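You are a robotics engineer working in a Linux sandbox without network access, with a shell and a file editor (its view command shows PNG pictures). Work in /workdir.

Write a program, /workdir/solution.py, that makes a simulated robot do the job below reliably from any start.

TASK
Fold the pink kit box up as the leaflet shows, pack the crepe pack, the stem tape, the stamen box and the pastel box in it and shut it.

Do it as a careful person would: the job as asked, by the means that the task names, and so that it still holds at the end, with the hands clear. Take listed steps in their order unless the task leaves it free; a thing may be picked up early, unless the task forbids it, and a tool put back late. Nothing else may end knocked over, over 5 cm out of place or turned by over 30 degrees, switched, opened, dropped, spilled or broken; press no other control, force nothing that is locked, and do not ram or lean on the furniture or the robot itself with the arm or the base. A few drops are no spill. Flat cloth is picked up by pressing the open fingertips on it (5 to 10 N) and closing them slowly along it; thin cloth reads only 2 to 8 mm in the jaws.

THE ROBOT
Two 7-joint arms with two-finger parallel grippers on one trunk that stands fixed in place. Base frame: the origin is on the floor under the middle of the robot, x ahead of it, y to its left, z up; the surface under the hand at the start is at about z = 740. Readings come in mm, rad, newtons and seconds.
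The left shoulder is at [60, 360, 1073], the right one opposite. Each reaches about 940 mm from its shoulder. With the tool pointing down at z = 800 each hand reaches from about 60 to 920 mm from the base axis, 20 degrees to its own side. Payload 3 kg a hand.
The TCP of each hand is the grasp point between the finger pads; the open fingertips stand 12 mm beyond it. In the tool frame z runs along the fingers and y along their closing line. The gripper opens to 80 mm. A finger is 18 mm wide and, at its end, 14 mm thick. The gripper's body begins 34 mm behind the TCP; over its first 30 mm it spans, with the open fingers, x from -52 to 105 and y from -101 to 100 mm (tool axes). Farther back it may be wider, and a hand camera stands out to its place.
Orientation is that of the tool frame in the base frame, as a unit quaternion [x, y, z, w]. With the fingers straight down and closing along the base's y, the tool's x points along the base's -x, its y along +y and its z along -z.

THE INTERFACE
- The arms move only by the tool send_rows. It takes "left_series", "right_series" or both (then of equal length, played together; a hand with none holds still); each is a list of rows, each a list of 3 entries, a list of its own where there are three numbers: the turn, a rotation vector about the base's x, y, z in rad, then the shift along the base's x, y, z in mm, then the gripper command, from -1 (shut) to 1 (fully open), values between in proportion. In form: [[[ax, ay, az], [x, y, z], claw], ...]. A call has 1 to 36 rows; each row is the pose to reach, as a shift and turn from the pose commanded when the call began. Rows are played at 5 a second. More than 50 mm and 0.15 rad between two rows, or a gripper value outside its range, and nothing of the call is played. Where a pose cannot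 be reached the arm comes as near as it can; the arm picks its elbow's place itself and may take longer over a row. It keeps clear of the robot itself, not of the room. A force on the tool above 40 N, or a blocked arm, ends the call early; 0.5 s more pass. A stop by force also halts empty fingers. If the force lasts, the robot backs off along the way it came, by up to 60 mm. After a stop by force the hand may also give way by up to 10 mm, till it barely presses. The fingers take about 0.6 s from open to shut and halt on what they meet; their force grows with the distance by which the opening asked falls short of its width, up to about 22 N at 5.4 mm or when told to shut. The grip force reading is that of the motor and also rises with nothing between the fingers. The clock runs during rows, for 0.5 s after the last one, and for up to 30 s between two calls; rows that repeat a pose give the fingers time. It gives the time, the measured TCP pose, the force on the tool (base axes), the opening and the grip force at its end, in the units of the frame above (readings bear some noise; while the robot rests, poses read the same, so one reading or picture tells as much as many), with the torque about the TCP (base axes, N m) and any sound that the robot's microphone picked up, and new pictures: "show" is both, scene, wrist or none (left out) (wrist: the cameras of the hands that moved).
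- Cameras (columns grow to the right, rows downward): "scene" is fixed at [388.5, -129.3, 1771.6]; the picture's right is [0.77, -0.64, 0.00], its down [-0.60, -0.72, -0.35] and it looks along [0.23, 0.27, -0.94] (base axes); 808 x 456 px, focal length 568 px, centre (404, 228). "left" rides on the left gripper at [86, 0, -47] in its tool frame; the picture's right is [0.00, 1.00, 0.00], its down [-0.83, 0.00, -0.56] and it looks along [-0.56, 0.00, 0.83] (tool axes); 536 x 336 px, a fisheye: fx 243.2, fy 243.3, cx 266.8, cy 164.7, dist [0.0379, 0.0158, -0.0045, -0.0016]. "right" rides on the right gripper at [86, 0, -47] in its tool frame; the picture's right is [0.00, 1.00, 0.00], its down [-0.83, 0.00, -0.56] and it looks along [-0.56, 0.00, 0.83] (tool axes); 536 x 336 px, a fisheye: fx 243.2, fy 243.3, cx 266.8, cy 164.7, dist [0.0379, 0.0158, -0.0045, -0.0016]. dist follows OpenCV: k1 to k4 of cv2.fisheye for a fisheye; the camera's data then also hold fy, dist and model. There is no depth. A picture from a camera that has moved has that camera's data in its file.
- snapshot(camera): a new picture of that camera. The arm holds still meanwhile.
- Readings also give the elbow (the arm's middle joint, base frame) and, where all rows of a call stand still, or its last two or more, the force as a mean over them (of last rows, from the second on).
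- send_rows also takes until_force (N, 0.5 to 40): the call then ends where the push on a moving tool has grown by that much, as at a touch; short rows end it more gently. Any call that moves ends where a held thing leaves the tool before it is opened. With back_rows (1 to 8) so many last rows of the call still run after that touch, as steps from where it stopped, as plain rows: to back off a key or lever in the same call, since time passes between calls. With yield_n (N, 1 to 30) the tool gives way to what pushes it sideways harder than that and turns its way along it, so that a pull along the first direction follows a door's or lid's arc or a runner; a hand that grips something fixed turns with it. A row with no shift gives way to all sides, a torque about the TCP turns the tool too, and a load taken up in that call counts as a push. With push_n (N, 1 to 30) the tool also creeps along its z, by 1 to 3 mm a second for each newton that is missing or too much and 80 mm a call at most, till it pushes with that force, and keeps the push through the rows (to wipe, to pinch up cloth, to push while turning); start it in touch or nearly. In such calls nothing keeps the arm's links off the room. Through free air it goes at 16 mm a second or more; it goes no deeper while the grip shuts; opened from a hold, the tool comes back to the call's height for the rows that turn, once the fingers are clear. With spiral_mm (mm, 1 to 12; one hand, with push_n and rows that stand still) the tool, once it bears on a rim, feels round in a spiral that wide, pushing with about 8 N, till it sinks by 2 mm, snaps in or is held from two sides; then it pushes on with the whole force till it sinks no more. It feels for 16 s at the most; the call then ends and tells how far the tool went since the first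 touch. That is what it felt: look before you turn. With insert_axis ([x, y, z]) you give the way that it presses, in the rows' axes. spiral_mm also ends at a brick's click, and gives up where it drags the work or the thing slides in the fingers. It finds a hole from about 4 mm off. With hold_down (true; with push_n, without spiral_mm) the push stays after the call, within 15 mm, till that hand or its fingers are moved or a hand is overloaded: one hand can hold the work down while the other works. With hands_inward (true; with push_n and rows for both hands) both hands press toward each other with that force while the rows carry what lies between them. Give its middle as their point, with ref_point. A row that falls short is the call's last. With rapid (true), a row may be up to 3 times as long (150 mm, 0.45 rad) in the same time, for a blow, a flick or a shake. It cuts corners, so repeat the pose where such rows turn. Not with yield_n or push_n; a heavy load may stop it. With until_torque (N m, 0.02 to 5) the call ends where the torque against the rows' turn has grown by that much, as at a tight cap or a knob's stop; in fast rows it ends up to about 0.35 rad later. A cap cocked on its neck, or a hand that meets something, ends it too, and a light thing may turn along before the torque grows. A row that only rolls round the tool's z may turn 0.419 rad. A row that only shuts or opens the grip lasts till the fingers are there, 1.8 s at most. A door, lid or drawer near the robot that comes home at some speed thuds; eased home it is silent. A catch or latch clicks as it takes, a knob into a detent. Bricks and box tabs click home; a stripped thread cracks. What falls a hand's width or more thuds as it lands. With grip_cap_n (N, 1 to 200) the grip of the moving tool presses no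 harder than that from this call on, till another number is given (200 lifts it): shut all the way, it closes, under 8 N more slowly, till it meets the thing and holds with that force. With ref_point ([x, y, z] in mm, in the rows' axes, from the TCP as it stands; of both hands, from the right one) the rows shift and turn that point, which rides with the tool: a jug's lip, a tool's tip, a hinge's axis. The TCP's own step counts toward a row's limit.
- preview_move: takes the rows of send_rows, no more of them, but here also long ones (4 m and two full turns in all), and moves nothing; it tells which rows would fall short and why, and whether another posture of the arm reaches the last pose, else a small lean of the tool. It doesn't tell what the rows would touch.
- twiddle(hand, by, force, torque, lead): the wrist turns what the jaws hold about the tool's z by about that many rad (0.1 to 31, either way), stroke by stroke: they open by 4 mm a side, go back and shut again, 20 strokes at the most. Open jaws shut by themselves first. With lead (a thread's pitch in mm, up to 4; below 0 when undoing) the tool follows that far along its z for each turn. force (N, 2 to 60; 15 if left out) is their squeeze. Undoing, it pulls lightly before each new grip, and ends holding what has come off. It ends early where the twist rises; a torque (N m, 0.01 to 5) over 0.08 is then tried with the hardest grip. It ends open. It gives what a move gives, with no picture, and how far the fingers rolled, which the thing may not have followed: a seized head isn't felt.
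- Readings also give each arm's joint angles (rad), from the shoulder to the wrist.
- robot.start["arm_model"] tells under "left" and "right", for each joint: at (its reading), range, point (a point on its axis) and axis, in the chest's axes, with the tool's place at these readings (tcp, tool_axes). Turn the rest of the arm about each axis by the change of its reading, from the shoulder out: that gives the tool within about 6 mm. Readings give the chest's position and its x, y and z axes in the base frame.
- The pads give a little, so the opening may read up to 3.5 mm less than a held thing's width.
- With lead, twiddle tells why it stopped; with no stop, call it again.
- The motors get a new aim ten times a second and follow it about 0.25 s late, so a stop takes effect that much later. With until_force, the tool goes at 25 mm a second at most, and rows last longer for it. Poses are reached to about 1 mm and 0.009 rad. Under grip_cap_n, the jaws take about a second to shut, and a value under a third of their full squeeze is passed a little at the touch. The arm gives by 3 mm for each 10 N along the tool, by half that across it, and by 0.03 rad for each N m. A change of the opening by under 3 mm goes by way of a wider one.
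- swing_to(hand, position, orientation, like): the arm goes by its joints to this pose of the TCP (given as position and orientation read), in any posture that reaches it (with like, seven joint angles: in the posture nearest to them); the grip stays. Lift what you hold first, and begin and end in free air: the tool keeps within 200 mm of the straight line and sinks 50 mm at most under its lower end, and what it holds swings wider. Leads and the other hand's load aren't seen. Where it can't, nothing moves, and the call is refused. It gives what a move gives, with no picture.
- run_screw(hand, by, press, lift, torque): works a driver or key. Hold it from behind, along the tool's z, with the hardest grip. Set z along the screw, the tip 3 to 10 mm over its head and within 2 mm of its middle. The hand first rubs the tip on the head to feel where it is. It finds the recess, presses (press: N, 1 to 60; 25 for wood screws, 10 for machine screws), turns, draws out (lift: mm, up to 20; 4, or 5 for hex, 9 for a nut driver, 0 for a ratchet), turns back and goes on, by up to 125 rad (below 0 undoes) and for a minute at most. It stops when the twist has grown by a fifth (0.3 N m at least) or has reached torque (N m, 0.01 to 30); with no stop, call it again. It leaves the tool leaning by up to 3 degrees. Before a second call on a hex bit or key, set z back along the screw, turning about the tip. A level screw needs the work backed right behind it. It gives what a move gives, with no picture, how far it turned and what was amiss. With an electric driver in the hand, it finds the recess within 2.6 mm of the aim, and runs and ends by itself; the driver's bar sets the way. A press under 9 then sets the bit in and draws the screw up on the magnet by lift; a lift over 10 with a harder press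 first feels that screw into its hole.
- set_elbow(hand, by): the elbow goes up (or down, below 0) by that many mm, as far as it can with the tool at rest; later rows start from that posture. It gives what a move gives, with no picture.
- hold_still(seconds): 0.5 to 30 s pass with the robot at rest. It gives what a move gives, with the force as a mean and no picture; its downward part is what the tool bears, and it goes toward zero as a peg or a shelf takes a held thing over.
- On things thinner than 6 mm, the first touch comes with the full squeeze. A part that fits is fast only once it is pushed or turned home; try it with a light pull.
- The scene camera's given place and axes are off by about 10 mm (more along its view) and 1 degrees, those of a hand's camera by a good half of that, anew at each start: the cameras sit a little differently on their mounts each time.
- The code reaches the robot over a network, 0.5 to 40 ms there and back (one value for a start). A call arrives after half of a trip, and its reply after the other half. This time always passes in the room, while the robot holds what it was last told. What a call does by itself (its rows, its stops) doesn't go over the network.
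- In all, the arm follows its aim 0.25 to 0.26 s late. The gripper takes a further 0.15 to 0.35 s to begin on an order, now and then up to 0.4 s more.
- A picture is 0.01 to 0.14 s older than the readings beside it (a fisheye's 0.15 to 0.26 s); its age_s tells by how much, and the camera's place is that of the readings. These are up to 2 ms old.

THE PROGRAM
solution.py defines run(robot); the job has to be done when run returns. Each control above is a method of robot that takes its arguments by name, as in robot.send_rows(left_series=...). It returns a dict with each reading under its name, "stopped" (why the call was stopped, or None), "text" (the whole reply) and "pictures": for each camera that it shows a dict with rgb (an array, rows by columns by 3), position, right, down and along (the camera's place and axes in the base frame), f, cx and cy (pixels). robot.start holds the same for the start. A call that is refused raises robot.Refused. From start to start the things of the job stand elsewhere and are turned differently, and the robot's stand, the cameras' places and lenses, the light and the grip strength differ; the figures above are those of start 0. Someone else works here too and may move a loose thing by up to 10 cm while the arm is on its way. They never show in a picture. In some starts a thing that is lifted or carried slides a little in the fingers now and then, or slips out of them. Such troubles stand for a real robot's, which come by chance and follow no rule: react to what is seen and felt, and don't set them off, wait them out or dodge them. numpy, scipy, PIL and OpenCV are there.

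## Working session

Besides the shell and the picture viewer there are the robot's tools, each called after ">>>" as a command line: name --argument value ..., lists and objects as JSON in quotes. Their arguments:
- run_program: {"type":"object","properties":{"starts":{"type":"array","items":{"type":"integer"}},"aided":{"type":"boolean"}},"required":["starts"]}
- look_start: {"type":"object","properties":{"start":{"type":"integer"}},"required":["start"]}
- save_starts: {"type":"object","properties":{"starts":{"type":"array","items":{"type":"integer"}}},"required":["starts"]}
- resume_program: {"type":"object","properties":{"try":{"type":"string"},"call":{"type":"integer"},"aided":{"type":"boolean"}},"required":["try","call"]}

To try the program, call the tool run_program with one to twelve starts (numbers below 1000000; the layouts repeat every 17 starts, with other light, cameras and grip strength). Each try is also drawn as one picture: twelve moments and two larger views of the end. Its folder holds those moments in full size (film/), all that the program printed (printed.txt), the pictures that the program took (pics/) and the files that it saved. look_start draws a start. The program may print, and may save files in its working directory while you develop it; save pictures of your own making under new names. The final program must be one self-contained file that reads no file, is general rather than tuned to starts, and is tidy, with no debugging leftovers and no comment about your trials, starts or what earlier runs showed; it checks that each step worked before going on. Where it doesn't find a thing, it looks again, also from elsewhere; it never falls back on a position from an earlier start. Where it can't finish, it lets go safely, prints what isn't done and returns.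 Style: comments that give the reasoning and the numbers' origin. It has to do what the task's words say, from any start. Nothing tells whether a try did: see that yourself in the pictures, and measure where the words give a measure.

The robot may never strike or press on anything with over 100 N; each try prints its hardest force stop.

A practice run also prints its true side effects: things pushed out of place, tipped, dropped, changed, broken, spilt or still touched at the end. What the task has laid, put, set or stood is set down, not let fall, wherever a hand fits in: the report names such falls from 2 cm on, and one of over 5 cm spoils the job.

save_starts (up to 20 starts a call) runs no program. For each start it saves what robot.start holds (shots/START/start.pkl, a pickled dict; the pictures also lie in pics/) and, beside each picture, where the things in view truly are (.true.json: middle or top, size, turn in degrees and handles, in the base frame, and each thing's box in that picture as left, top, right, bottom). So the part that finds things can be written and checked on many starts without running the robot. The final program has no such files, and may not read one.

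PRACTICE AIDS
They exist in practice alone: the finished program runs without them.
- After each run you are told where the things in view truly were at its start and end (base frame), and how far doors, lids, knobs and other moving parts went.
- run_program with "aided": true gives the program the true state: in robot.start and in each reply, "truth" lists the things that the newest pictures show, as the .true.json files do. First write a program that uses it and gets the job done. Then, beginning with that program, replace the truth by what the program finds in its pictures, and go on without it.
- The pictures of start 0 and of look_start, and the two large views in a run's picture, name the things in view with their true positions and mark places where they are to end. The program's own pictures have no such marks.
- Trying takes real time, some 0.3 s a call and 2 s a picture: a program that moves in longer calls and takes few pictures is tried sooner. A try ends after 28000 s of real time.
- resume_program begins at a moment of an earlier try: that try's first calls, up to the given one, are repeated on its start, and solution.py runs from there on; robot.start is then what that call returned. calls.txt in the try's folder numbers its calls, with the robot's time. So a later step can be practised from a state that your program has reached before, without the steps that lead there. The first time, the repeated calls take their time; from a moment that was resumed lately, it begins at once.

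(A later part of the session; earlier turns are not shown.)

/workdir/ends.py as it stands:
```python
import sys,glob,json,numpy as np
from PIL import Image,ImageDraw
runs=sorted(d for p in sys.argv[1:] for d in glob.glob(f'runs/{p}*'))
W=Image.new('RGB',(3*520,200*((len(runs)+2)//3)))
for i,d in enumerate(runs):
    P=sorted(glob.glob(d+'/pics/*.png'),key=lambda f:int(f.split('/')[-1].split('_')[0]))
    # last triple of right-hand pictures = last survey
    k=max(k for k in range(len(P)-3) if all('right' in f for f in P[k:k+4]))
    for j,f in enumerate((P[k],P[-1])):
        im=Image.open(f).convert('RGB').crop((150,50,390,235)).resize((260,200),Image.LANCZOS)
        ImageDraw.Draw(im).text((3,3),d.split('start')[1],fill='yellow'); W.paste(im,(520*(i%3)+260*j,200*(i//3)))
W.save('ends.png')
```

View /workdir/ends.png

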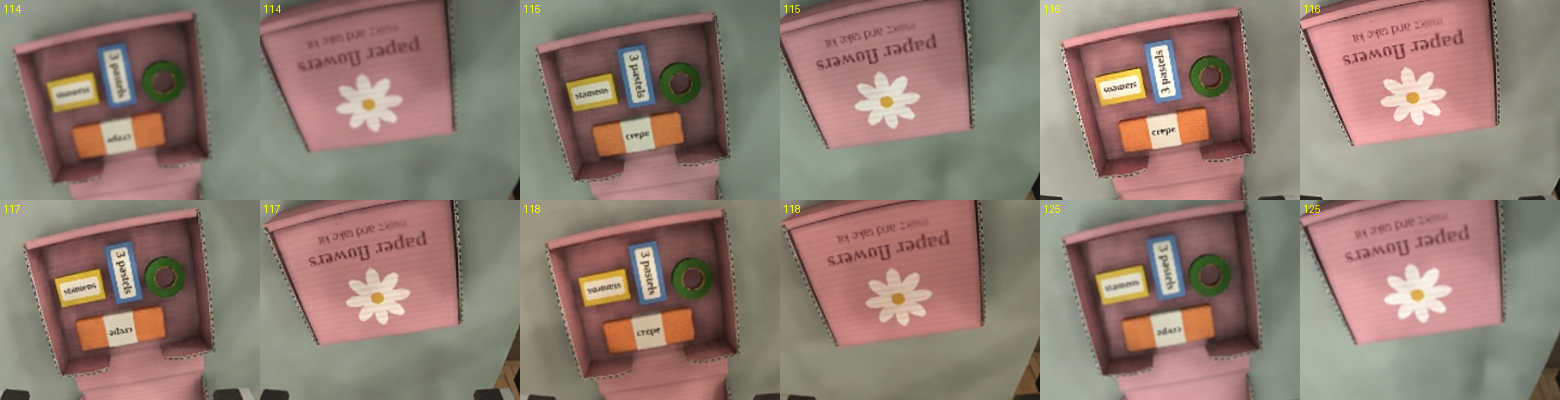

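>>> run_program --starts '[119,120,121,122,123,124]'

```text
start 119: the program ran to its end; ended at 1233 s after 612 calls; force stops 1, the hardest at 40 N; side effects: none; picture: runs/061_start119/film.png
truly, at the start (base frame, mm): pink kit box middle [522.0, 206.0, 741.0], turned 34.0 degrees; crepe pack middle [540.0, -92.0, 748.0], turned -94.0 degrees; pink kit box inside top [521.0, 208.0, 743.0], turned 34.0 degrees; stem tape middle [672.0, -89.0, 748.0], turned 32.0 degrees; stamen box middle [692.0, -177.0, 748.0], turned 21.0 degrees; pastel box middle [855.0, -106.0, 748.0], turned -90.0 degrees; pink kit box right back ear middle [559.0, 360.0, 741.0], turned to 0.0 degrees (shut 90.0, open 0.0); pink kit box right side middle [619.0, 272.0, 741.0], turned to 0.0 degrees (shut 90.0, open 0.0); pink kit box back wall middle [461.0, 295.0, 741.0], turned to -0.0 degrees (shut 90.0, open 0.0); pink kit box right lid wing middle [491.0, 442.0, 741.0], turned to 0.0 degrees (shut 90.0, open 0.0); pink kit box lid middle [404.0, 380.0, 741.0], turned to 0.0 degrees (shut 90.0, open 0.0); pink kit box right front ear middle [679.0, 183.0, 741.0], turned to -0.0 degrees (shut 90.0, open 0.0); pink kit box front wall middle [582.0, 118.0, 741.0], turned to -0.0 degrees (shut 90.0, open 0.0); pink kit box left back ear middle [365.0, 229.0, 741.0], turned to 0.0 degrees (shut 90.0, open 0.0); pink kit box left side middle [424.0, 141.0, 741.0], turned to 0.0 degrees (shut 90.0, open 0.0); pink kit box wall top middle [598.0, 94.0, 741.0], turned to -0.0 degrees (shut 90.0, open 0.0)
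truly, at the end (base frame, mm): pink kit box middle [474.0, 167.0, 741.0], turned 11.0 degrees; pink kit box inside top [473.0, 168.0, 743.0], turned 11.0 degrees; pink kit box wall top middle [489.0, 90.0, 792.0], turned to 94.3 degrees (shut 90.0, open 0.0); pink kit box front wall middle [490.0, 86.0, 767.0], turned to 89.5 degrees (shut 90.0, open 0.0); pink kit box inner wall middle [488.0, 93.0, 767.0], turned to 84.9 degrees (shut 90.0, open 0.0); pink kit box back wall middle [457.0, 246.0, 767.0], turned to 90.5 degrees (shut 90.0, open 0.0); pink kit box left side middle [384.0, 148.0, 767.0], turned to 89.7 degrees (shut 90.0, open 0.0); pink kit box lid middle [473.0, 171.0, 789.0], turned to 92.0 degrees (shut 90.0, open 0.0)
truly, parts that move: pink kit box right back ear turns from 90 (shut) to 0 (open) degrees: 0 at the start, -26.5 to 147.7 on the way, 87.3 at the end; pink kit box right side turns from 90 (shut) to 0 (open) degrees: 0 at the start, 0 to 145.7 on the way, 89.7 at the end; pink kit box back wall turns from 90 (shut) to 0 (open) degrees: -0 at the start, -0.1 to 90.5 on the way, 90.5 at the end; pink kit box right lid wing turns from 90 (shut) to 0 (open) degrees: 0 at the start, 0 to 99.5 on the way, 87.9 at the end; pink kit box lid turns from 90 (shut) to 0 (open) degrees: 0 at the start, -0.7 to 92 on the way, 92 at the end; pink kit box right front ear turns from 90 (shut) to 0 (open) degrees: -0 at the start, -26.5 to 147.6 on the way, 89.6 at the end; pink kit box front wall turns from 90 (shut) to 0 (open) degrees: -0 at the start, -0 to 90.5 on the way, 89.5 at the end; pink kit box left back ear turns from 90 (shut) to 0 (open) degrees: 0 at the start, -19.5 to 145.9 on the way, 90 at the end
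Looking again: an arm has met something.
The box is folded, packed and shut.

start 120: the program ran to its end; ended at 1229 s after 612 calls; force stops 2, the hardest at 40 N; side effects: none; picture: runs/061_start120/film.png
truly, at the start (base frame, mm): pink kit box middle [512.0, 208.0, 741.0], turned 108.0 degrees; crepe pack middle [611.0, 34.0, 748.0], turned 13.0 degrees; pink kit box inside top [510.0, 208.0, 743.0], turned 108.0 degrees; stem tape middle [722.0, -107.0, 748.0], turned 178.0 degrees; stamen box middle [781.0, 42.0, 748.0], turned 78.0 degrees; pastel box middle [565.0, -74.0, 748.0], turned 124.0 degrees; pink kit box right front ear middle [578.0, 353.0, 741.0], turned to -0.0 degrees (shut 90.0, open 0.0); pink kit box right side middle [476.0, 320.0, 741.0], turned to 0.0 degrees (shut 90.0, open 0.0); pink kit box front wall middle [614.0, 241.0, 741.0], turned to -0.0 degrees (shut 90.0, open 0.0); pink kit box wall top middle [642.0, 250.0, 741.0], turned to -0.0 degrees (shut 90.0, open 0.0); pink kit box inner wall middle [669.0, 259.0, 741.0], turned to -0.0 degrees (shut 90.0, open 0.0); pink kit box left side middle [548.0, 97.0, 741.0], turned to -0.0 degrees (shut 90.0, open 0.0); pink kit box right back ear middle [374.0, 286.0, 741.0], turned to 0.0 degrees (shut 90.0, open 0.0); pink kit box left back ear middle [447.0, 64.0, 741.0], turned to 0.0 degrees (shut 90.0, open 0.0); pink kit box back wall middle [410.0, 175.0, 741.0], turned to -0.0 degrees (shut 90.0, open 0.0); pink kit box left front ear middle [651.0, 130.0, 741.0], turned to -0.0 degrees (shut 90.0, open 0.0)
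truly, at the end (base frame, mm): pink kit box inside top [473.0, 166.0, 743.0], turned 10.0 degrees; pink kit box wall top middle [488.0, 87.0, 792.0], turned to 94.9 degrees (shut 90.0, open 0.0); pink kit box front wall middle [488.0, 84.0, 767.0], turned to 89.5 degrees (shut 90.0, open 0.0); pink kit box inner wall middle [487.0, 91.0, 767.0], turned to 84.3 degrees (shut 90.0, open 0.0); pink kit box lid flap middle [486.0, 94.0, 766.0], turned to 88.9 degrees (shut 90.0, open 0.0); pink kit box back wall middle [459.0, 245.0, 767.0], turned to 90.5 degrees (shut 90.0, open 0.0); pink kit box left side middle [383.0, 148.0, 767.0], turned to 89.8 degrees (shut 90.0, open 0.0); pink kit box left lid wing middle [388.0, 151.0, 770.0], turned to 91.4 degrees (shut 90.0, open 0.0); pink kit box lid middle [473.0, 169.0, 790.0], turned to 91.4 degrees (shut 90.0, open 0.0)
truly, parts that move: pink kit box right front ear turns from 90 (shut) to 0 (open) degrees: -0 at the start, -24.2 to 147.7 on the way, 89.6 at the end; pink kit box right side turns from 90 (shut) to 0 (open) degrees: 0 at the start, -0.1 to 144.9 on the way, 89.8 at the end; pink kit box front wall turns from 90 (shut) to 0 (open) degrees: -0 at the start, -0 to 90.5 on the way, 89.5 at the end; pink kit box wall top turns from 90 (shut) to 0 (open) degrees: -0 at the start, -0 to 148.1 on the way, 94.9 at the end; pink kit box inner wall turns from 90 (shut) to 0 (open) degrees: -0 at the start, -0 to 107.8 on the way, 84.3 at the end; pink kit box left side turns from 90 (shut) to 0 (open) degrees: -0 at the start, -0 to 143.2 on the way, 89.8 at the end; pink kit box right back ear turns from 90 (shut) to 0 (open) degrees: 0 at the start, -24.2 to 146.1 on the way, 90 at the end; pink kit box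 left back ear turns from 90 (shut) to 0 (open) degrees: 0 at the start, -19.7 to 147.2 on the way, 90 at the end
Looking again: an arm has met something.
Looking again: an arm has met something.
The box is folded, packed and shut.

start 121: the program ran to its end; ended at 1223 s after 590 calls; force stops 2, the hardest at 40 N; side effects: none; picture: runs/061_start121/film.png
truly, at the start (base frame, mm): pink kit box middle [605.0, 191.0, 741.0], turned 32.0 degrees; crepe pack middle [509.0, -184.0, 748.0], turned 84.0 degrees; pink kit box inside top [605.0, 192.0, 743.0], turned 32.0 degrees; stem tape middle [750.0, -182.0, 748.0], turned 102.0 degrees; stamen box middle [574.0, -74.0, 748.0], turned 16.0 degrees; pastel box middle [734.0, -47.0, 748.0], turned 77.0 degrees; pink kit box back wall middle [548.0, 281.0, 741.0], turned to -0.0 degrees (shut 90.0, open 0.0); pink kit box left side middle [506.0, 128.0, 741.0], turned to 0.0 degrees (shut 90.0, open 0.0); pink kit box left back ear middle [450.0, 218.0, 741.0], turned to 0.0 degrees (shut 90.0, open 0.0); pink kit box front wall middle [663.0, 100.0, 741.0], turned to -0.0 degrees (shut 90.0, open 0.0); pink kit box right side middle [704.0, 253.0, 741.0], turned to 0.0 degrees (shut 90.0, open 0.0); pink kit box right back ear middle [647.0, 344.0, 741.0], turned to 0.0 degrees (shut 90.0, open 0.0); pink kit box wall top middle [678.0, 76.0, 741.0], turned to -0.0 degrees (shut 90.0, open 0.0); pink kit box left front ear middle [564.0, 37.0, 741.0], turned to -0.0 degrees (shut 90.0, open 0.0); pink kit box lid middle [494.0, 368.0, 741.0], turned to 0.0 degrees (shut 90.0, open 0.0); pink kit box right front ear middle [762.0, 162.0, 741.0], turned to -0.0 degrees (shut 90.0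, open 0.0)
truly, at the end (base frame, mm): pink kit box inside top [483.0, 164.0, 743.0], turned 11.0 degrees; pink kit box wall top middle [499.0, 85.0, 792.0], turned to 92.8 degrees (shut 90.0, open 0.0); pink kit box front wall middle [499.0, 82.0, 767.0], turned to 89.5 degrees (shut 90.0, open 0.0); pink kit box inner wall middle [498.0, 89.0, 767.0], turned to 86.4 degrees (shut 90.0, open 0.0); pink kit box lid flap middle [497.0, 92.0, 765.0], turned to 88.2 degrees (shut 90.0, open 0.0); pink kit box back wall middle [467.0, 242.0, 767.0], turned to 90.5 degrees (shut 90.0, open 0.0); pink kit box left side middle [393.0, 144.0, 767.0], turned to 89.5 degrees (shut 90.0, open 0.0); pink kit box left lid wing middle [398.0, 147.0, 769.0], turned to 91.6 degrees (shut 90.0, open 0.0); pink kit box lid middle [482.0, 167.0, 789.0], turned to 92.0 degrees (shut 90.0, open 0.0)
truly, parts that move: pink kit box back wall turns from 90 (shut) to 0 (open) degrees: -0 at the start, -0.3 to 90.5 on the way, 90.5 at the end; pink kit box left side turns from 90 (shut) to 0 (open) degrees: 0 at the start, 0 to 142.6 on the way, 89.5 at the end; pink kit box left back ear turns from 90 (shut) to 0 (open) degrees: 0 at the start, -18 to 147.3 on the way, 90 at the end; pink kit box front wall turns from 90 (shut) to 0 (open) degrees: -0 at the start, -0 to 90.5 on the way, 89.5 at the end; pink kit box right side turns from 90 (shut) to 0 (open) degrees: 0 at the start, 0 to 145.5 on the way, 89.5 at the end; pink kit box right back ear turns from 90 (shut) to 0 (open) degrees: 0 at the start, -25.9 to 146.4 on the way, 90 at the end; pink kit box wall top turns from 90 (shut) to 0 (open) degrees: -0 at the start, -0 to 149 on the way, 92.8 at the end; pink kit box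 left front ear turns from 90 (shut) to 0 (open) degrees: -0 at the start, -18 to 148 on the way, 89.6 at the end
Looking again: an arm has met something.
The box is folded, packed and shut.

start 122: the program ran to its end; ended at 1268 s after 624 calls; force stops 0; side effects: none; picture: runs/061_start122/film.png
truly, at the start (base frame, mm): pink kit box middle [687.0, 181.0, 741.0], turned 6.0 degrees; crepe pack middle [700.0, -131.0, 748.0], turned -78.0 degrees; pink kit box inside top [687.0, 183.0, 743.0], turned 6.0 degrees; stem tape middle [498.0, -167.0, 748.0], turned 178.0 degrees; stamen box middle [808.0, -77.0, 748.0], turned -85.0 degrees; pastel box middle [575.0, -84.0, 748.0], turned -96.0 degrees; pink kit box left back ear middle [560.0, 275.0, 741.0], turned to 0.0 degrees (shut 90.0, open 0.0); pink kit box left side middle [571.0, 169.0, 741.0], turned to 0.0 degrees (shut 90.0, open 0.0); pink kit box back wall middle [676.0, 288.0, 741.0], turned to -0.0 degrees (shut 90.0, open 0.0); pink kit box left lid wing middle [558.0, 381.0, 741.0], turned to 0.0 degrees (shut 90.0, open 0.0); pink kit box left front ear middle [583.0, 62.0, 741.0], turned to -0.0 degrees (shut 90.0, open 0.0); pink kit box lid middle [665.0, 389.0, 741.0], turned to 0.0 degrees (shut 90.0, open 0.0); pink kit box front wall middle [699.0, 75.0, 741.0], turned to -0.0 degrees (shut 90.0, open 0.0); pink kit box wall top middle [702.0, 46.0, 741.0], turned to -0.0 degrees (shut 90.0, open 0.0); pink kit box right back ear middle [792.0, 300.0, 741.0], turned to 0.0 degrees (shut 90.0, open 0.0); pink kit box right side middle [804.0, 194.0, 741.0], turned to 0.0 degrees (shut 90.0, open 0.0)
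truly, at the end (base frame, mm): pink kit box middle [476.0, 169.0, 742.0], turned 11.0 degrees; pink kit box inside top [476.0, 171.0, 743.0], turned 11.0 degrees; pink kit box wall top middle [492.0, 92.0, 792.0], turned to 94.9 degrees (shut 90.0, open 0.0); pink kit box front wall middle [492.0, 89.0, 767.0], turned to 89.5 degrees (shut 90.0, open 0.0); pink kit box inner wall middle [491.0, 96.0, 767.0], turned to 84.2 degrees (shut 90.0, open 0.0); pink kit box back wall middle [460.0, 249.0, 767.0], turned to 90.4 degrees (shut 90.0, open 0.0); pink kit box left side middle [386.0, 151.0, 767.0], turned to 89.8 degrees (shut 90.0, open 0.0); pink kit box lid middle [475.0, 174.0, 790.0], turned to 91.6 degrees (shut 90.0, open 0.0)
truly, parts that move: pink kit box left back ear turns from 90 (shut) to 0 (open) degrees: 0 at the start, -21.1 to 147.4 on the way, 90 at the end; pink kit box left side turns from 90 (shut) to 0 (open) degrees: 0 at the start, 0 to 143.7 on the way, 89.8 at the end; pink kit box back wall turns from 90 (shut) to 0 (open) degrees: -0 at the start, -2.9 to 90.5 on the way, 90.4 at the end; pink kit box left lid wing turns from 90 (shut) to 0 (open) degrees: 0 at the start, 0 to 155.5 on the way, 92.9 at the end; pink kit box left front ear turns from 90 (shut) to 0 (open) degrees: -0 at the start, -21.2 to 147.7 on the way, 89.6 at the end; pink kit box lid turns from 90 (shut) to 0 (open) degrees: 0 at the start, -0.7 to 91.6 on the way, 91.6 at the end; pink kit box front wall turns from 90 (shut) to 0 (open) degrees: -0 at the start, -0 to 90.6 on the way, 89.5 at the end; pink kit box wall top turns from 90 (shut) to 0 (open) degrees: -0 at the start, -0 to 150.5 on the way, 94.9 at the end
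The box is folded, packed and shut.

start 123: the program ran to its end; ended at 1169 s after 572 calls; force stops 0; side effects: none; picture: runs/061_start123/film.png
truly, at the start (base frame, mm): pink kit box middle [597.0, 272.0, 742.0], turned 55.0 degrees; crepe pack middle [772.0, -125.0, 748.0], turned 99.0 degrees; pink kit box inside top [595.0, 273.0, 743.0], turned 55.0 degrees; stem tape middle [620.0, -99.0, 748.0], turned 132.0 degrees; stamen box middle [503.0, -174.0, 748.0], turned -55.0 degrees; pastel box middle [557.0, 10.0, 748.0], turned 133.0 degrees; pink kit box back wall middle [509.0, 334.0, 742.0], turned to -0.0 degrees (shut 90.0, open 0.0); pink kit box left back ear middle [442.0, 238.0, 742.0], turned to 0.0 degrees (shut 90.0, open 0.0); pink kit box left side middle [529.0, 176.0, 742.0], turned to -0.0 degrees (shut 90.0, open 0.0); pink kit box left lid wing middle [362.0, 308.0, 742.0], turned to 0.0 degrees (shut 90.0, open 0.0); pink kit box lid middle [426.0, 393.0, 741.0], turned to 0.0 degrees (shut 90.0, open 0.0); pink kit box right back ear middle [577.0, 429.0, 742.0], turned to 0.0 degrees (shut 90.0, open 0.0); pink kit box right side middle [665.0, 368.0, 742.0], turned to -0.0 degrees (shut 90.0, open 0.0); pink kit box right lid wing middle [485.0, 482.0, 742.0], turned to 0.0 degrees (shut 90.0, open 0.0); pink kit box front wall middle [684.0, 210.0, 742.0], turned to -0.0 degrees (shut 90.0, open 0.0); pink kit box left front ear middle [617.0, 114.0, 742.0], turned to 0.0 degrees (shut 90.0, open 0.0)
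truly, at the end (base frame, mm): pink kit box inside top [469.0, 164.0, 743.0], turned 10.0 degrees; pink kit box wall top middle [483.0, 85.0, 792.0], turned to 94.9 degrees (shut 90.0, open 0.0); pink kit box front wall middle [483.0, 82.0, 767.0], turned to 89.5 degrees (shut 90.0, open 0.0); pink kit box inner wall middle [482.0, 89.0, 767.0], turned to 84.3 degrees (shut 90.0, open 0.0); pink kit box lid flap middle [482.0, 92.0, 765.0], turned to 88.2 degrees (shut 90.0, open 0.0); pink kit box back wall middle [456.0, 243.0, 767.0], turned to 90.4 degrees (shut 90.0, open 0.0); pink kit box left side middle [379.0, 147.0, 767.0], turned to 89.8 degrees (shut 90.0, open 0.0); pink kit box left lid wing middle [384.0, 150.0, 769.0], turned to 92.2 degrees (shut 90.0, open 0.0); pink kit box lid middle [469.0, 167.0, 789.0], turned to 92.1 degrees (shut 90.0, open 0.0)
truly, parts that move: pink kit box back wall turns from 90 (shut) to 0 (open) degrees: -0 at the start, -0.4 to 90.5 on the way, 90.4 at the end; pink kit box left back ear turns from 90 (shut) to 0 (open) degrees: 0 at the start, -21.4 to 147 on the way, 89.9 at the end; pink kit box left side turns from 90 (shut) to 0 (open) degrees: -0 at the start, -0 to 143.8 on the way, 89.8 at the end; pink kit box left lid wing turns from 90 (shut) to 0 (open) degrees: 0 at the start, 0 to 154.3 on the way, 92.2 at the end; pink kit box lid turns from 90 (shut) to 0 (open) degrees: 0 at the start, -0.6 to 92.1 on the way, 92.1 at the end; pink kit box right back ear turns from 90 (shut) to 0 (open) degrees: 0 at the start, -27.9 to 147.5 on the way, 89.9 at the end; pink kit box right side turns from 90 (shut) to 0 (open) degrees: -0 at the start, -0 to 146.3 on the way, 89.8 at the end; pink kit box right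 lid wing turns from 90 (shut) to 0 (open) degrees: 0 at the start, 0 to 101.1 on the way, 88 at the end
The box is folded, packed and shut.

start 124: the program ran to its end; ended at 1192 s after 587 calls; force stops 0; side effects: none; picture: runs/061_start124/film.png
truly, at the start (base frame, mm): pink kit box middle [624.0, 191.0, 741.0], turned 9.0 degrees; crepe pack middle [627.0, -161.0, 748.0], turned -179.0 degrees; pink kit box inside top [624.0, 193.0, 743.0], turned 9.0 degrees; stem tape middle [781.0, -49.0, 748.0], turned 124.0 degrees; stamen box middle [673.0, -61.0, 748.0], turned 94.0 degrees; pastel box middle [518.0, -107.0, 748.0], turned -112.0 degrees; pink kit box back wall middle [607.0, 297.0, 741.0], turned to -0.0 degrees (shut 90.0, open 0.0); pink kit box lid middle [590.0, 397.0, 741.0], turned to 0.0 degrees (shut 90.0, open 0.0); pink kit box right back ear middle [722.0, 315.0, 741.0], turned to 0.0 degrees (shut 90.0, open 0.0); pink kit box left back ear middle [492.0, 277.0, 741.0], turned to 0.0 degrees (shut 90.0, open 0.0); pink kit box right lid wing middle [695.0, 418.0, 741.0], turned to 0.0 degrees (shut 90.0, open 0.0); pink kit box left lid wing middle [484.0, 383.0, 741.0], turned to 0.0 degrees (shut 90.0, open 0.0); pink kit box right side middle [740.0, 210.0, 741.0], turned to 0.0 degrees (shut 90.0, open 0.0); pink kit box left side middle [509.0, 172.0, 741.0], turned to 0.0 degrees (shut 90.0, open 0.0); pink kit box lid flap middle [574.0, 493.0, 741.0], turned to 0.0 degrees (shut 90.0, open 0.0); pink kit box front wall middle [642.0, 85.0, 741.0], turned to -0.0 degrees (shut 90.0, open 0.0)
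truly, at the end (base frame, mm): pink kit box inside top [473.0, 171.0, 743.0], turned 10.0 degrees; pink kit box wall top middle [487.0, 92.0, 792.0], turned to 94.9 degrees (shut 90.0, open 0.0); pink kit box front wall middle [488.0, 88.0, 767.0], turned to 89.5 degrees (shut 90.0, open 0.0); pink kit box inner wall middle [486.0, 96.0, 767.0], turned to 84.3 degrees (shut 90.0, open 0.0); pink kit box lid flap middle [486.0, 99.0, 765.0], turned to 88.3 degrees (shut 90.0, open 0.0); pink kit box back wall middle [459.0, 249.0, 767.0], turned to 90.4 degrees (shut 90.0, open 0.0); pink kit box left side middle [383.0, 153.0, 767.0], turned to 89.8 degrees (shut 90.0, open 0.0); pink kit box left lid wing middle [388.0, 156.0, 770.0], turned to 91.9 degrees (shut 90.0, open 0.0); pink kit box lid middle [472.0, 174.0, 789.0], turned to 91.9 degrees (shut 90.0, open 0.0)
truly, parts that move: pink kit box back wall turns from 90 (shut) to 0 (open) degrees: -0 at the start, -2.1 to 90.5 on the way, 90.4 at the end; pink kit box lid turns from 90 (shut) to 0 (open) degrees: 0 at the start, -0.5 to 91.9 on the way, 91.9 at the end; pink kit box right back ear turns from 90 (shut) to 0 (open) degrees: 0 at the start, -21.5 to 147.7 on the way, 90 at the end; pink kit box left back ear turns from 90 (shut) to 0 (open) degrees: 0 at the start, -20.8 to 146.7 on the way, 89.9 at the end; pink kit box right lid wing turns from 90 (shut) to 0 (open) degrees: 0 at the start, 0 to 99.2 on the way, 87.9 at the end; pink kit box left lid wing turns from 90 (shut) to 0 (open) degrees: 0 at the start, -0.1 to 154 on the way, 91.9 at the end; pink kit box right side turns from 90 (shut) to 0 (open) degrees: 0 at the start, 0 to 143.8 on the way, 89.8 at the end; pink kit box left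 side turns from 90 (shut) to 0 (open) degrees: 0 at the start, 0 to 143.6 on the way, 89.8 at the end
The box is folded, packed and shut.
```

```bash
cd /workdir && python ends.py 061 && cmp solution.py final_v3.py && echo same
```

```text
same
```

View /workdir/ends.png

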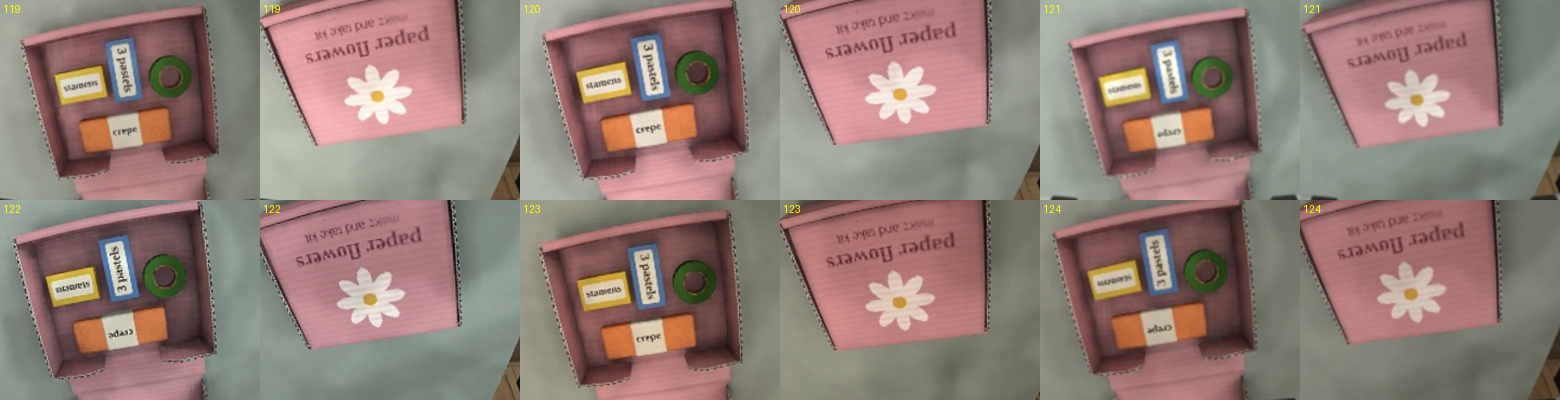

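View /workdir/runs/061_start120/film.png

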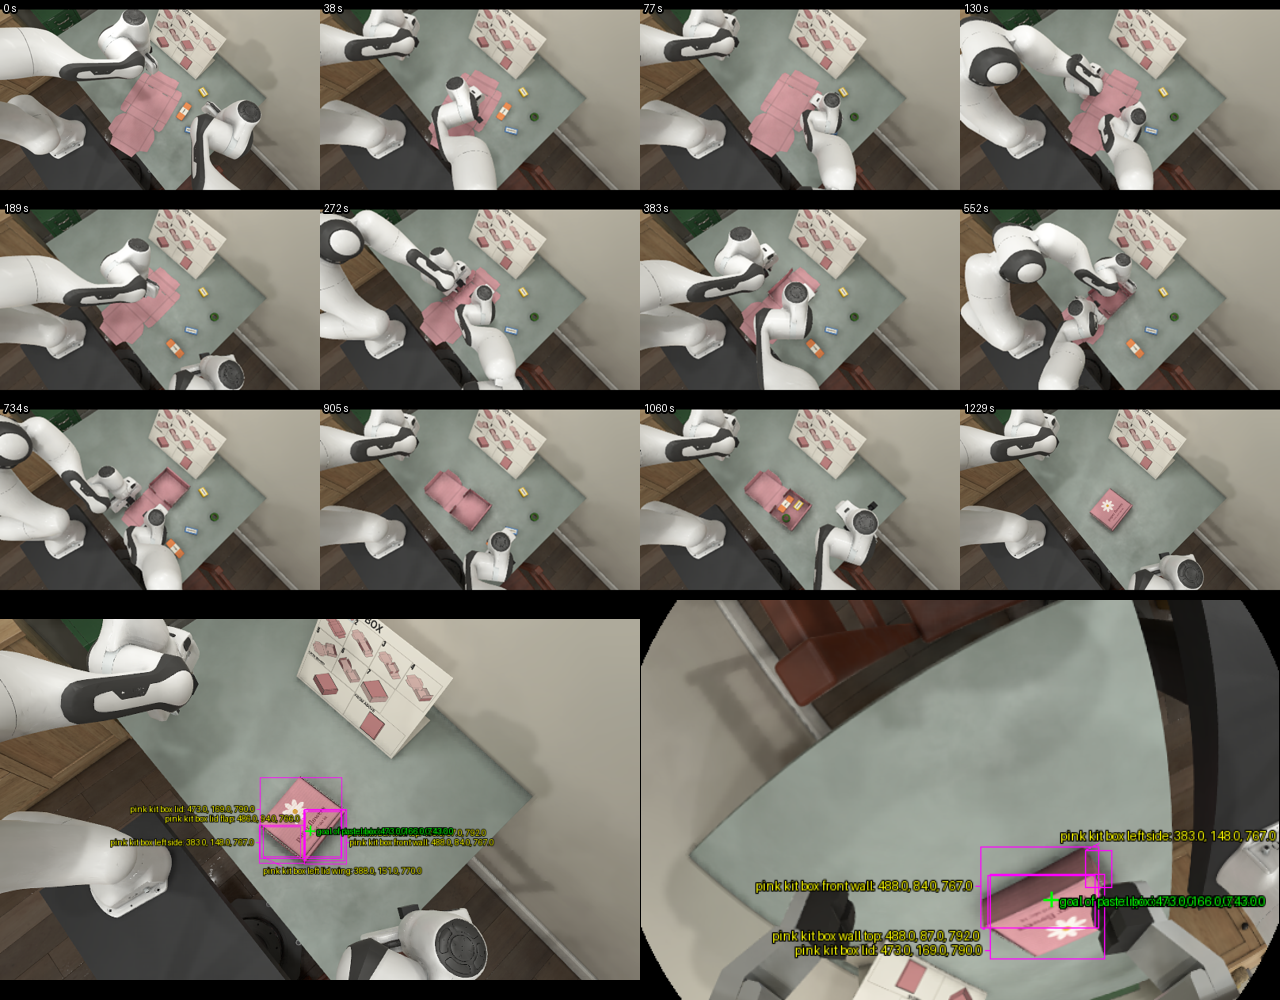

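>>> run_program --starts '[126,127,128,129,130]'

```text
start 126: the program ran to its end; ended at 1313 s after 646 calls; force stops 0; side effects: none; picture: runs/062_start126/film.png
truly, at the start (base frame, mm): pink kit box middle [538.0, 250.0, 741.0], turned -26.0 degrees; crepe pack middle [643.0, -19.0, 748.0], turned 135.0 degrees; pink kit box inside top [538.0, 252.0, 743.0], turned -26.0 degrees; stem tape middle [723.0, 88.0, 748.0], turned -109.0 degrees; stamen box middle [667.0, -120.0, 748.0], turned 9.0 degrees; pastel box middle [518.0, -100.0, 748.0], turned 89.0 degrees; pink kit box back wall middle [585.0, 346.0, 741.0], turned to -0.0 degrees (shut 90.0, open 0.0); pink kit box lid middle [630.0, 438.0, 741.0], turned to 0.0 degrees (shut 90.0, open 0.0); pink kit box right back ear middle [690.0, 294.0, 741.0], turned to 0.0 degrees (shut 90.0, open 0.0); pink kit box left back ear middle [480.0, 398.0, 741.0], turned to 0.0 degrees (shut 90.0, open 0.0); pink kit box right lid wing middle [727.0, 394.0, 741.0], turned to 0.0 degrees (shut 90.0, open 0.0); pink kit box left lid wing middle [536.0, 488.0, 741.0], turned to 0.0 degrees (shut 90.0, open 0.0); pink kit box right side middle [643.0, 198.0, 741.0], turned to 0.0 degrees (shut 90.0, open 0.0); pink kit box left side middle [433.0, 302.0, 741.0], turned to 0.0 degrees (shut 90.0, open 0.0); pink kit box lid flap middle [673.0, 525.0, 741.0], turned to 0.0 degrees (shut 90.0, open 0.0); pink kit box front wall middle [490.0, 154.0, 741.0], turned to -0.0 degrees (shut 90.0, open 0.0)
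truly, at the end (base frame, mm): pink kit box middle [472.0, 165.0, 742.0], turned 10.0 degrees; pink kit box inside top [472.0, 167.0, 743.0], turned 10.0 degrees; pink kit box wall top middle [486.0, 88.0, 792.0], turned to 95.0 degrees (shut 90.0, open 0.0); pink kit box front wall middle [487.0, 84.0, 767.0], turned to 89.5 degrees (shut 90.0, open 0.0); pink kit box inner wall middle [485.0, 91.0, 767.0], turned to 84.1 degrees (shut 90.0, open 0.0); pink kit box back wall middle [458.0, 245.0, 767.0], turned to 90.4 degrees (shut 90.0, open 0.0); pink kit box left side middle [382.0, 149.0, 767.0], turned to 89.8 degrees (shut 90.0, open 0.0); pink kit box lid middle [471.0, 169.0, 789.0], turned to 92.0 degrees (shut 90.0, open 0.0)
truly, parts that move: pink kit box back wall turns from 90 (shut) to 0 (open) degrees: -0 at the start, -1.6 to 90.5 on the way, 90.4 at the end; pink kit box lid turns from 90 (shut) to 0 (open) degrees: 0 at the start, -0.6 to 92 on the way, 92 at the end; pink kit box right back ear turns from 90 (shut) to 0 (open) degrees: 0 at the start, -20.5 to 147.9 on the way, 87.3 at the end; pink kit box left back ear turns from 90 (shut) to 0 (open) degrees: 0 at the start, -22.7 to 147.9 on the way, 90 at the end; pink kit box right lid wing turns from 90 (shut) to 0 (open) degrees: 0 at the start, 0 to 101.6 on the way, 88 at the end; pink kit box left lid wing turns from 90 (shut) to 0 (open) degrees: 0 at the start, 0 to 154.9 on the way, 92.5 at the end; pink kit box right side turns from 90 (shut) to 0 (open) degrees: 0 at the start, -0.1 to 143.5 on the way, 89.8 at the end; pink kit box left side turns from 90 (shut) to 0 (open) degrees: 0 at the start, 0 to 144.3 on the way, 89.8 at the end
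The box is folded, packed and shut.

start 127: the program ran to its end; ended at 1374 s after 715 calls; force stops 0; side effects: none; picture: runs/062_start127/film.png
truly, at the start (base frame, mm): pink kit box middle [544.0, 175.0, 741.0], turned -27.0 degrees; crepe pack middle [517.0, -103.0, 748.0], turned -61.0 degrees; pink kit box inside top [545.0, 177.0, 743.0], turned -27.0 degrees; stem tape middle [838.0, -74.0, 748.0], turned -56.0 degrees; stamen box middle [632.0, -122.0, 748.0], turned -158.0 degrees; pastel box middle [729.0, -62.0, 748.0], turned 132.0 degrees; pink kit box left side middle [439.0, 228.0, 741.0], turned to 0.0 degrees (shut 90.0, open 0.0); pink kit box left back ear middle [488.0, 323.0, 741.0], turned to 0.0 degrees (shut 90.0, open 0.0); pink kit box back wall middle [592.0, 271.0, 741.0], turned to -0.0 degrees (shut 90.0, open 0.0); pink kit box left front ear middle [391.0, 132.0, 741.0], turned to -0.0 degrees (shut 90.0, open 0.0); pink kit box front wall middle [496.0, 80.0, 741.0], turned to -0.0 degrees (shut 90.0, open 0.0); pink kit box wall top middle [483.0, 54.0, 741.0], turned to -0.0 degrees (shut 90.0, open 0.0); pink kit box right side middle [649.0, 122.0, 741.0], turned to 0.0 degrees (shut 90.0, open 0.0); pink kit box inner wall middle [470.0, 28.0, 741.0], turned to -0.0 degrees (shut 90.0, open 0.0); pink kit box right front ear middle [600.0, 27.0, 741.0], turned to -0.0 degrees (shut 90.0, open 0.0); pink kit box right back ear middle [696.0, 218.0, 741.0], turned to 0.0 degrees (shut 90.0, open 0.0)
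truly, at the end (base frame, mm): pink kit box wall top middle [487.0, 90.0, 792.0], turned to 94.7 degrees (shut 90.0, open 0.0); pink kit box front wall middle [487.0, 87.0, 767.0], turned to 89.5 degrees (shut 90.0, open 0.0); pink kit box inner wall middle [486.0, 94.0, 767.0], turned to 84.4 degrees (shut 90.0, open 0.0); pink kit box back wall middle [458.0, 247.0, 767.0], turned to 90.3 degrees (shut 90.0, open 0.0); pink kit box left side middle [382.0, 151.0, 767.0], turned to 89.8 degrees (shut 90.0, open 0.0); pink kit box left lid wing middle [387.0, 154.0, 770.0], turned to 92.1 degrees (shut 90.0, open 0.0); pink kit box lid middle [472.0, 172.0, 789.0], turned to 91.9 degrees (shut 90.0, open 0.0)
truly, parts that move: pink kit box left side turns from 90 (shut) to 0 (open) degrees: 0 at the start, 0 to 144.1 on the way, 89.8 at the end; pink kit box left back ear turns from 90 (shut) to 0 (open) degrees: 0 at the start, -22.2 to 147.5 on the way, 89.8 at the end; pink kit box back wall turns from 90 (shut) to 0 (open) degrees: -0 at the start, -0.1 to 90.5 on the way, 90.3 at the end; pink kit box left front ear turns from 90 (shut) to 0 (open) degrees: -0 at the start, -22.2 to 147.7 on the way, 89.6 at the end; pink kit box front wall turns from 90 (shut) to 0 (open) degrees: -0 at the start, -0 to 90.5 on the way, 89.5 at the end; pink kit box wall top turns from 90 (shut) to 0 (open) degrees: -0 at the start, -0 to 151.2 on the way, 94.7 at the end; pink kit box right side turns from 90 (shut) to 0 (open) degrees: 0 at the start, 0 to 146.7 on the way, 89.8 at the end; pink kit box inner wall turns from 90 (shut) to 0 (open) degrees: -0 at the start, -0 to 109.2 on the way, 84.4 at the end
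Looking again: the box has moved.
Looking again: the box has moved.
Looking again: the box has moved.
Looking again: the box has moved.
Looking again: the box has moved.
Looking again: the box has moved.
Looking again: the box has moved.
Looking again: the box has moved.
The box is folded, packed and shut.

start 128: the program ran to its end; ended at 1299 s after 653 calls; force stops 1, the hardest at 40 N; side effects: none; picture: runs/062_start128/film.png
truly, at the start (base frame, mm): pink kit box middle [468.0, 125.0, 741.0], turned -23.0 degrees; crepe pack middle [519.0, -143.0, 748.0], turned -132.0 degrees; pink kit box inside top [469.0, 126.0, 743.0], turned -23.0 degrees; stem tape middle [649.0, -60.0, 748.0], turned -41.0 degrees; stamen box middle [482.0, -302.0, 748.0], turned 75.0 degrees; pastel box middle [561.0, -292.0, 748.0], turned 125.0 degrees; pink kit box right back ear middle [618.0, 177.0, 741.0], turned to 0.0 degrees (shut 90.0, open 0.0); pink kit box right side middle [576.0, 78.0, 741.0], turned to 0.0 degrees (shut 90.0, open 0.0); pink kit box back wall middle [511.0, 223.0, 741.0], turned to -0.0 degrees (shut 90.0, open 0.0); pink kit box right lid wing middle [650.0, 278.0, 741.0], turned to 0.0 degrees (shut 90.0, open 0.0); pink kit box lid middle [551.0, 317.0, 741.0], turned to 0.0 degrees (shut 90.0, open 0.0); pink kit box right front ear middle [533.0, -20.0, 741.0], turned to -0.0 degrees (shut 90.0, open 0.0); box leaflet middle [884.0, 92.0, 873.0], turned -90.0 degrees; pink kit box front wall middle [426.0, 26.0, 741.0], turned to -0.0 degrees (shut 90.0, open 0.0); pink kit box left back ear middle [403.0, 269.0, 741.0], turned to 0.0 degrees (shut 90.0, open 0.0); pink kit box wall top middle [414.0, 0.0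, 741.0], turned to -0.0 degrees (shut 90.0, open 0.0)
truly, at the end (base frame, mm): pink kit box inside top [470.0, 167.0, 743.0], turned 10.0 degrees; pink kit box wall top middle [485.0, 88.0, 792.0], turned to 95.0 degrees (shut 90.0, open 0.0); pink kit box front wall middle [485.0, 85.0, 767.0], turned to 89.5 degrees (shut 90.0, open 0.0); pink kit box inner wall middle [484.0, 92.0, 767.0], turned to 84.1 degrees (shut 90.0, open 0.0); pink kit box back wall middle [456.0, 246.0, 767.0], turned to 90.4 degrees (shut 90.0, open 0.0); pink kit box left side middle [380.0, 149.0, 767.0], turned to 89.8 degrees (shut 90.0, open 0.0); pink kit box left lid wing middle [386.0, 152.0, 769.0], turned to 93.9 degrees (shut 90.0, open 0.0); pink kit box lid middle [470.0, 170.0, 789.0], turned to 92.0 degrees (shut 90.0, open 0.0)
truly, parts that move: pink kit box right back ear turns from 90 (shut) to 0 (open) degrees: 0 at the start, -23.1 to 147.1 on the way, 90 at the end; pink kit box right side turns from 90 (shut) to 0 (open) degrees: 0 at the start, 0 to 144.4 on the way, 89.8 at the end; pink kit box back wall turns from 90 (shut) to 0 (open) degrees: -0 at the start, -2.7 to 90.5 on the way, 90.4 at the end; pink kit box right lid wing turns from 90 (shut) to 0 (open) degrees: 0 at the start, 0 to 100.3 on the way, 88 at the end; pink kit box lid turns from 90 (shut) to 0 (open) degrees: 0 at the start, -0.4 to 92 on the way, 92 at the end; pink kit box right front ear turns from 90 (shut) to 0 (open) degrees: -0 at the start, -23.1 to 147.9 on the way, 89.6 at the end; pink kit box front wall turns from 90 (shut) to 0 (open) degrees: -0 at the start, -0 to 90.6 on the way, 89.5 at the end; pink kit box left back ear turns from 90 (shut) to 0 (open) degrees: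 0 at the start, -20 to 147 on the way, 90 at the end
Looking again: an arm has met something.
Looking again: the right wing does not come up.
Looking again: the stamen box is not between the fingers.
The box is folded, packed and shut.

start 129: the program ran to its end; ended at 1235 s after 605 calls; force stops 0; side effects: none; picture: runs/062_start129/film.png
truly, at the start (base frame, mm): pink kit box middle [544.0, 242.0, 741.0], turned 15.0 degrees; crepe pack middle [454.0, -173.0, 748.0], turned 82.0 degrees; pink kit box inside top [543.0, 244.0, 743.0], turned 15.0 degrees; stem tape middle [639.0, -7.0, 748.0], turned 92.0 degrees; stamen box middle [697.0, -186.0, 748.0], turned -143.0 degrees; pastel box middle [818.0, -116.0, 748.0], turned 144.0 degrees; pink kit box back wall middle [516.0, 346.0, 741.0], turned to -0.0 degrees (shut 90.0, open 0.0); pink kit box right back ear middle [630.0, 375.0, 741.0], turned to 0.0 degrees (shut 90.0, open 0.0); pink kit box right side middle [657.0, 272.0, 741.0], turned to 0.0 degrees (shut 90.0, open 0.0); pink kit box lid middle [490.0, 444.0, 741.0], turned to 0.0 degrees (shut 90.0, open 0.0); pink kit box left back ear middle [403.0, 316.0, 741.0], turned to 0.0 degrees (shut 90.0, open 0.0); pink kit box right lid wing middle [593.0, 475.0, 741.0], turned to 0.0 degrees (shut 90.0, open 0.0); pink kit box left side middle [430.0, 212.0, 741.0], turned to 0.0 degrees (shut 90.0, open 0.0); pink kit box left lid wing middle [386.0, 420.0, 741.0], turned to 0.0 degrees (shut 90.0, open 0.0); pink kit box front wall middle [571.0, 138.0, 741.0], turned to -0.0 degrees (shut 90.0, open 0.0); pink kit box right front ear middle [684.0, 168.0, 741.0], turned to -0.0 degrees (shut 90.0, open 0.0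)
truly, at the end (base frame, mm): pink kit box middle [470.0, 165.0, 741.0], turned 10.0 degrees; pink kit box inside top [469.0, 167.0, 743.0], turned 10.0 degrees; pink kit box wall top middle [484.0, 88.0, 792.0], turned to 94.9 degrees (shut 90.0, open 0.0); pink kit box front wall middle [484.0, 85.0, 767.0], turned to 89.5 degrees (shut 90.0, open 0.0); pink kit box inner wall middle [483.0, 92.0, 767.0], turned to 84.3 degrees (shut 90.0, open 0.0); pink kit box back wall middle [455.0, 245.0, 767.0], turned to 90.4 degrees (shut 90.0, open 0.0); pink kit box left side middle [380.0, 149.0, 767.0], turned to 89.8 degrees (shut 90.0, open 0.0); pink kit box left lid wing middle [384.0, 152.0, 770.0], turned to 91.0 degrees (shut 90.0, open 0.0); pink kit box lid middle [469.0, 170.0, 790.0], turned to 91.8 degrees (shut 90.0, open 0.0); pink kit box right side middle [560.0, 182.0, 767.0], turned to 89.8 degrees (shut 90.0, open 0.0)
truly, parts that move: pink kit box back wall turns from 90 (shut) to 0 (open) degrees: -0 at the start, -0.4 to 90.5 on the way, 90.4 at the end; pink kit box right back ear turns from 90 (shut) to 0 (open) degrees: 0 at the start, -24.8 to 146.8 on the way, 89.9 at the end; pink kit box right side turns from 90 (shut) to 0 (open) degrees: 0 at the start, 0 to 145.1 on the way, 89.8 at the end; pink kit box lid turns from 90 (shut) to 0 (open) degrees: 0 at the start, -0.6 to 91.8 on the way, 91.8 at the end; pink kit box left back ear turns from 90 (shut) to 0 (open) degrees: 0 at the start, -19 to 146.4 on the way, 89.9 at the end; pink kit box right lid wing turns from 90 (shut) to 0 (open) degrees: 0 at the start, 0 to 99.3 on the way, 87.9 at the end; pink kit box left side turns from 90 (shut) to 0 (open) degrees: 0 at the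 start, 0 to 142.9 on the way, 89.8 at the end; pink kit box left lid wing turns from 90 (shut) to 0 (open) degrees: 0 at the start, 0 to 152.5 on the way, 91 at the end
The box is folded, packed and shut.

start 130: the program ran to its end; ended at 1192 s after 578 calls; force stops 0; side effects: none; picture: runs/062_start130/film.png
truly, at the start (base frame, mm): pink kit box middle [562.0, 185.0, 741.0], turned 69.0 degrees; crepe pack middle [660.0, -63.0, 748.0], turned -17.0 degrees; pink kit box inside top [560.0, 185.0, 743.0], turned 69.0 degrees; stem tape middle [834.0, -37.0, 748.0], turned -63.0 degrees; stamen box middle [780.0, -144.0, 748.0], turned 155.0 degrees; pastel box middle [584.0, -219.0, 748.0], turned -167.0 degrees; pink kit box right side middle [603.0, 294.0, 741.0], turned to 0.0 degrees (shut 90.0, open 0.0); pink kit box right back ear middle [503.0, 332.0, 741.0], turned to 0.0 degrees (shut 90.0, open 0.0); pink kit box right front ear middle [703.0, 256.0, 741.0], turned to -0.0 degrees (shut 90.0, open 0.0); pink kit box back wall middle [461.0, 222.0, 741.0], turned to -0.0 degrees (shut 90.0, open 0.0); pink kit box front wall middle [662.0, 147.0, 741.0], turned to -0.0 degrees (shut 90.0, open 0.0); pink kit box right lid wing middle [400.0, 359.0, 741.0], turned to 0.0 degrees (shut 90.0, open 0.0); pink kit box wall top middle [689.0, 137.0, 741.0], turned to -0.0 degrees (shut 90.0, open 0.0); pink kit box inner wall middle [716.0, 127.0, 741.0], turned to -0.0 degrees (shut 90.0, open 0.0); pink kit box lid middle [366.0, 258.0, 741.0], turned to 0.0 degrees (shut 90.0, open 0.0); box leaflet middle [926.0, 276.0, 873.0], turned -88.0 degrees
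truly, at the end (base frame, mm): pink kit box inside top [470.0, 167.0, 743.0], turned 10.0 degrees; pink kit box wall top middle [484.0, 89.0, 792.0], turned to 94.9 degrees (shut 90.0, open 0.0); pink kit box front wall middle [485.0, 85.0, 767.0], turned to 89.5 degrees (shut 90.0, open 0.0); pink kit box inner wall middle [483.0, 92.0, 767.0], turned to 84.3 degrees (shut 90.0, open 0.0); pink kit box back wall middle [455.0, 246.0, 767.0], turned to 90.4 degrees (shut 90.0, open 0.0); pink kit box left side middle [380.0, 149.0, 767.0], turned to 89.8 degrees (shut 90.0, open 0.0); pink kit box left lid wing middle [385.0, 153.0, 770.0], turned to 91.9 degrees (shut 90.0, open 0.0); pink kit box lid middle [469.0, 170.0, 789.0], turned to 92.0 degrees (shut 90.0, open 0.0)
truly, parts that move: pink kit box right side turns from 90 (shut) to 0 (open) degrees: 0 at the start, 0 to 145.3 on the way, 89.8 at the end; pink kit box right back ear turns from 90 (shut) to 0 (open) degrees: 0 at the start, -25.6 to 147.6 on the way, 87.1 at the end; pink kit box right front ear turns from 90 (shut) to 0 (open) degrees: -0 at the start, -25.6 to 147.3 on the way, 89.6 at the end; pink kit box back wall turns from 90 (shut) to 0 (open) degrees: -0 at the start, -0.2 to 90.5 on the way, 90.4 at the end; pink kit box front wall turns from 90 (shut) to 0 (open) degrees: -0 at the start, -0 to 90.5 on the way, 89.5 at the end; pink kit box right lid wing turns from 90 (shut) to 0 (open) degrees: 0 at the start, 0 to 101.7 on the way, 87.9 at the end; pink kit box wall top turns from 90 (shut) to 0 (open) degrees: -0 at the start, -0 to 150.6 on the way, 94.9 at the end; pink kit box inner wall turns from 90 (shut) to 0 (open) degrees: -0 at the start, -0 to 109.1 on the way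, 84.3 at the end
The box is folded, packed and shut.
```

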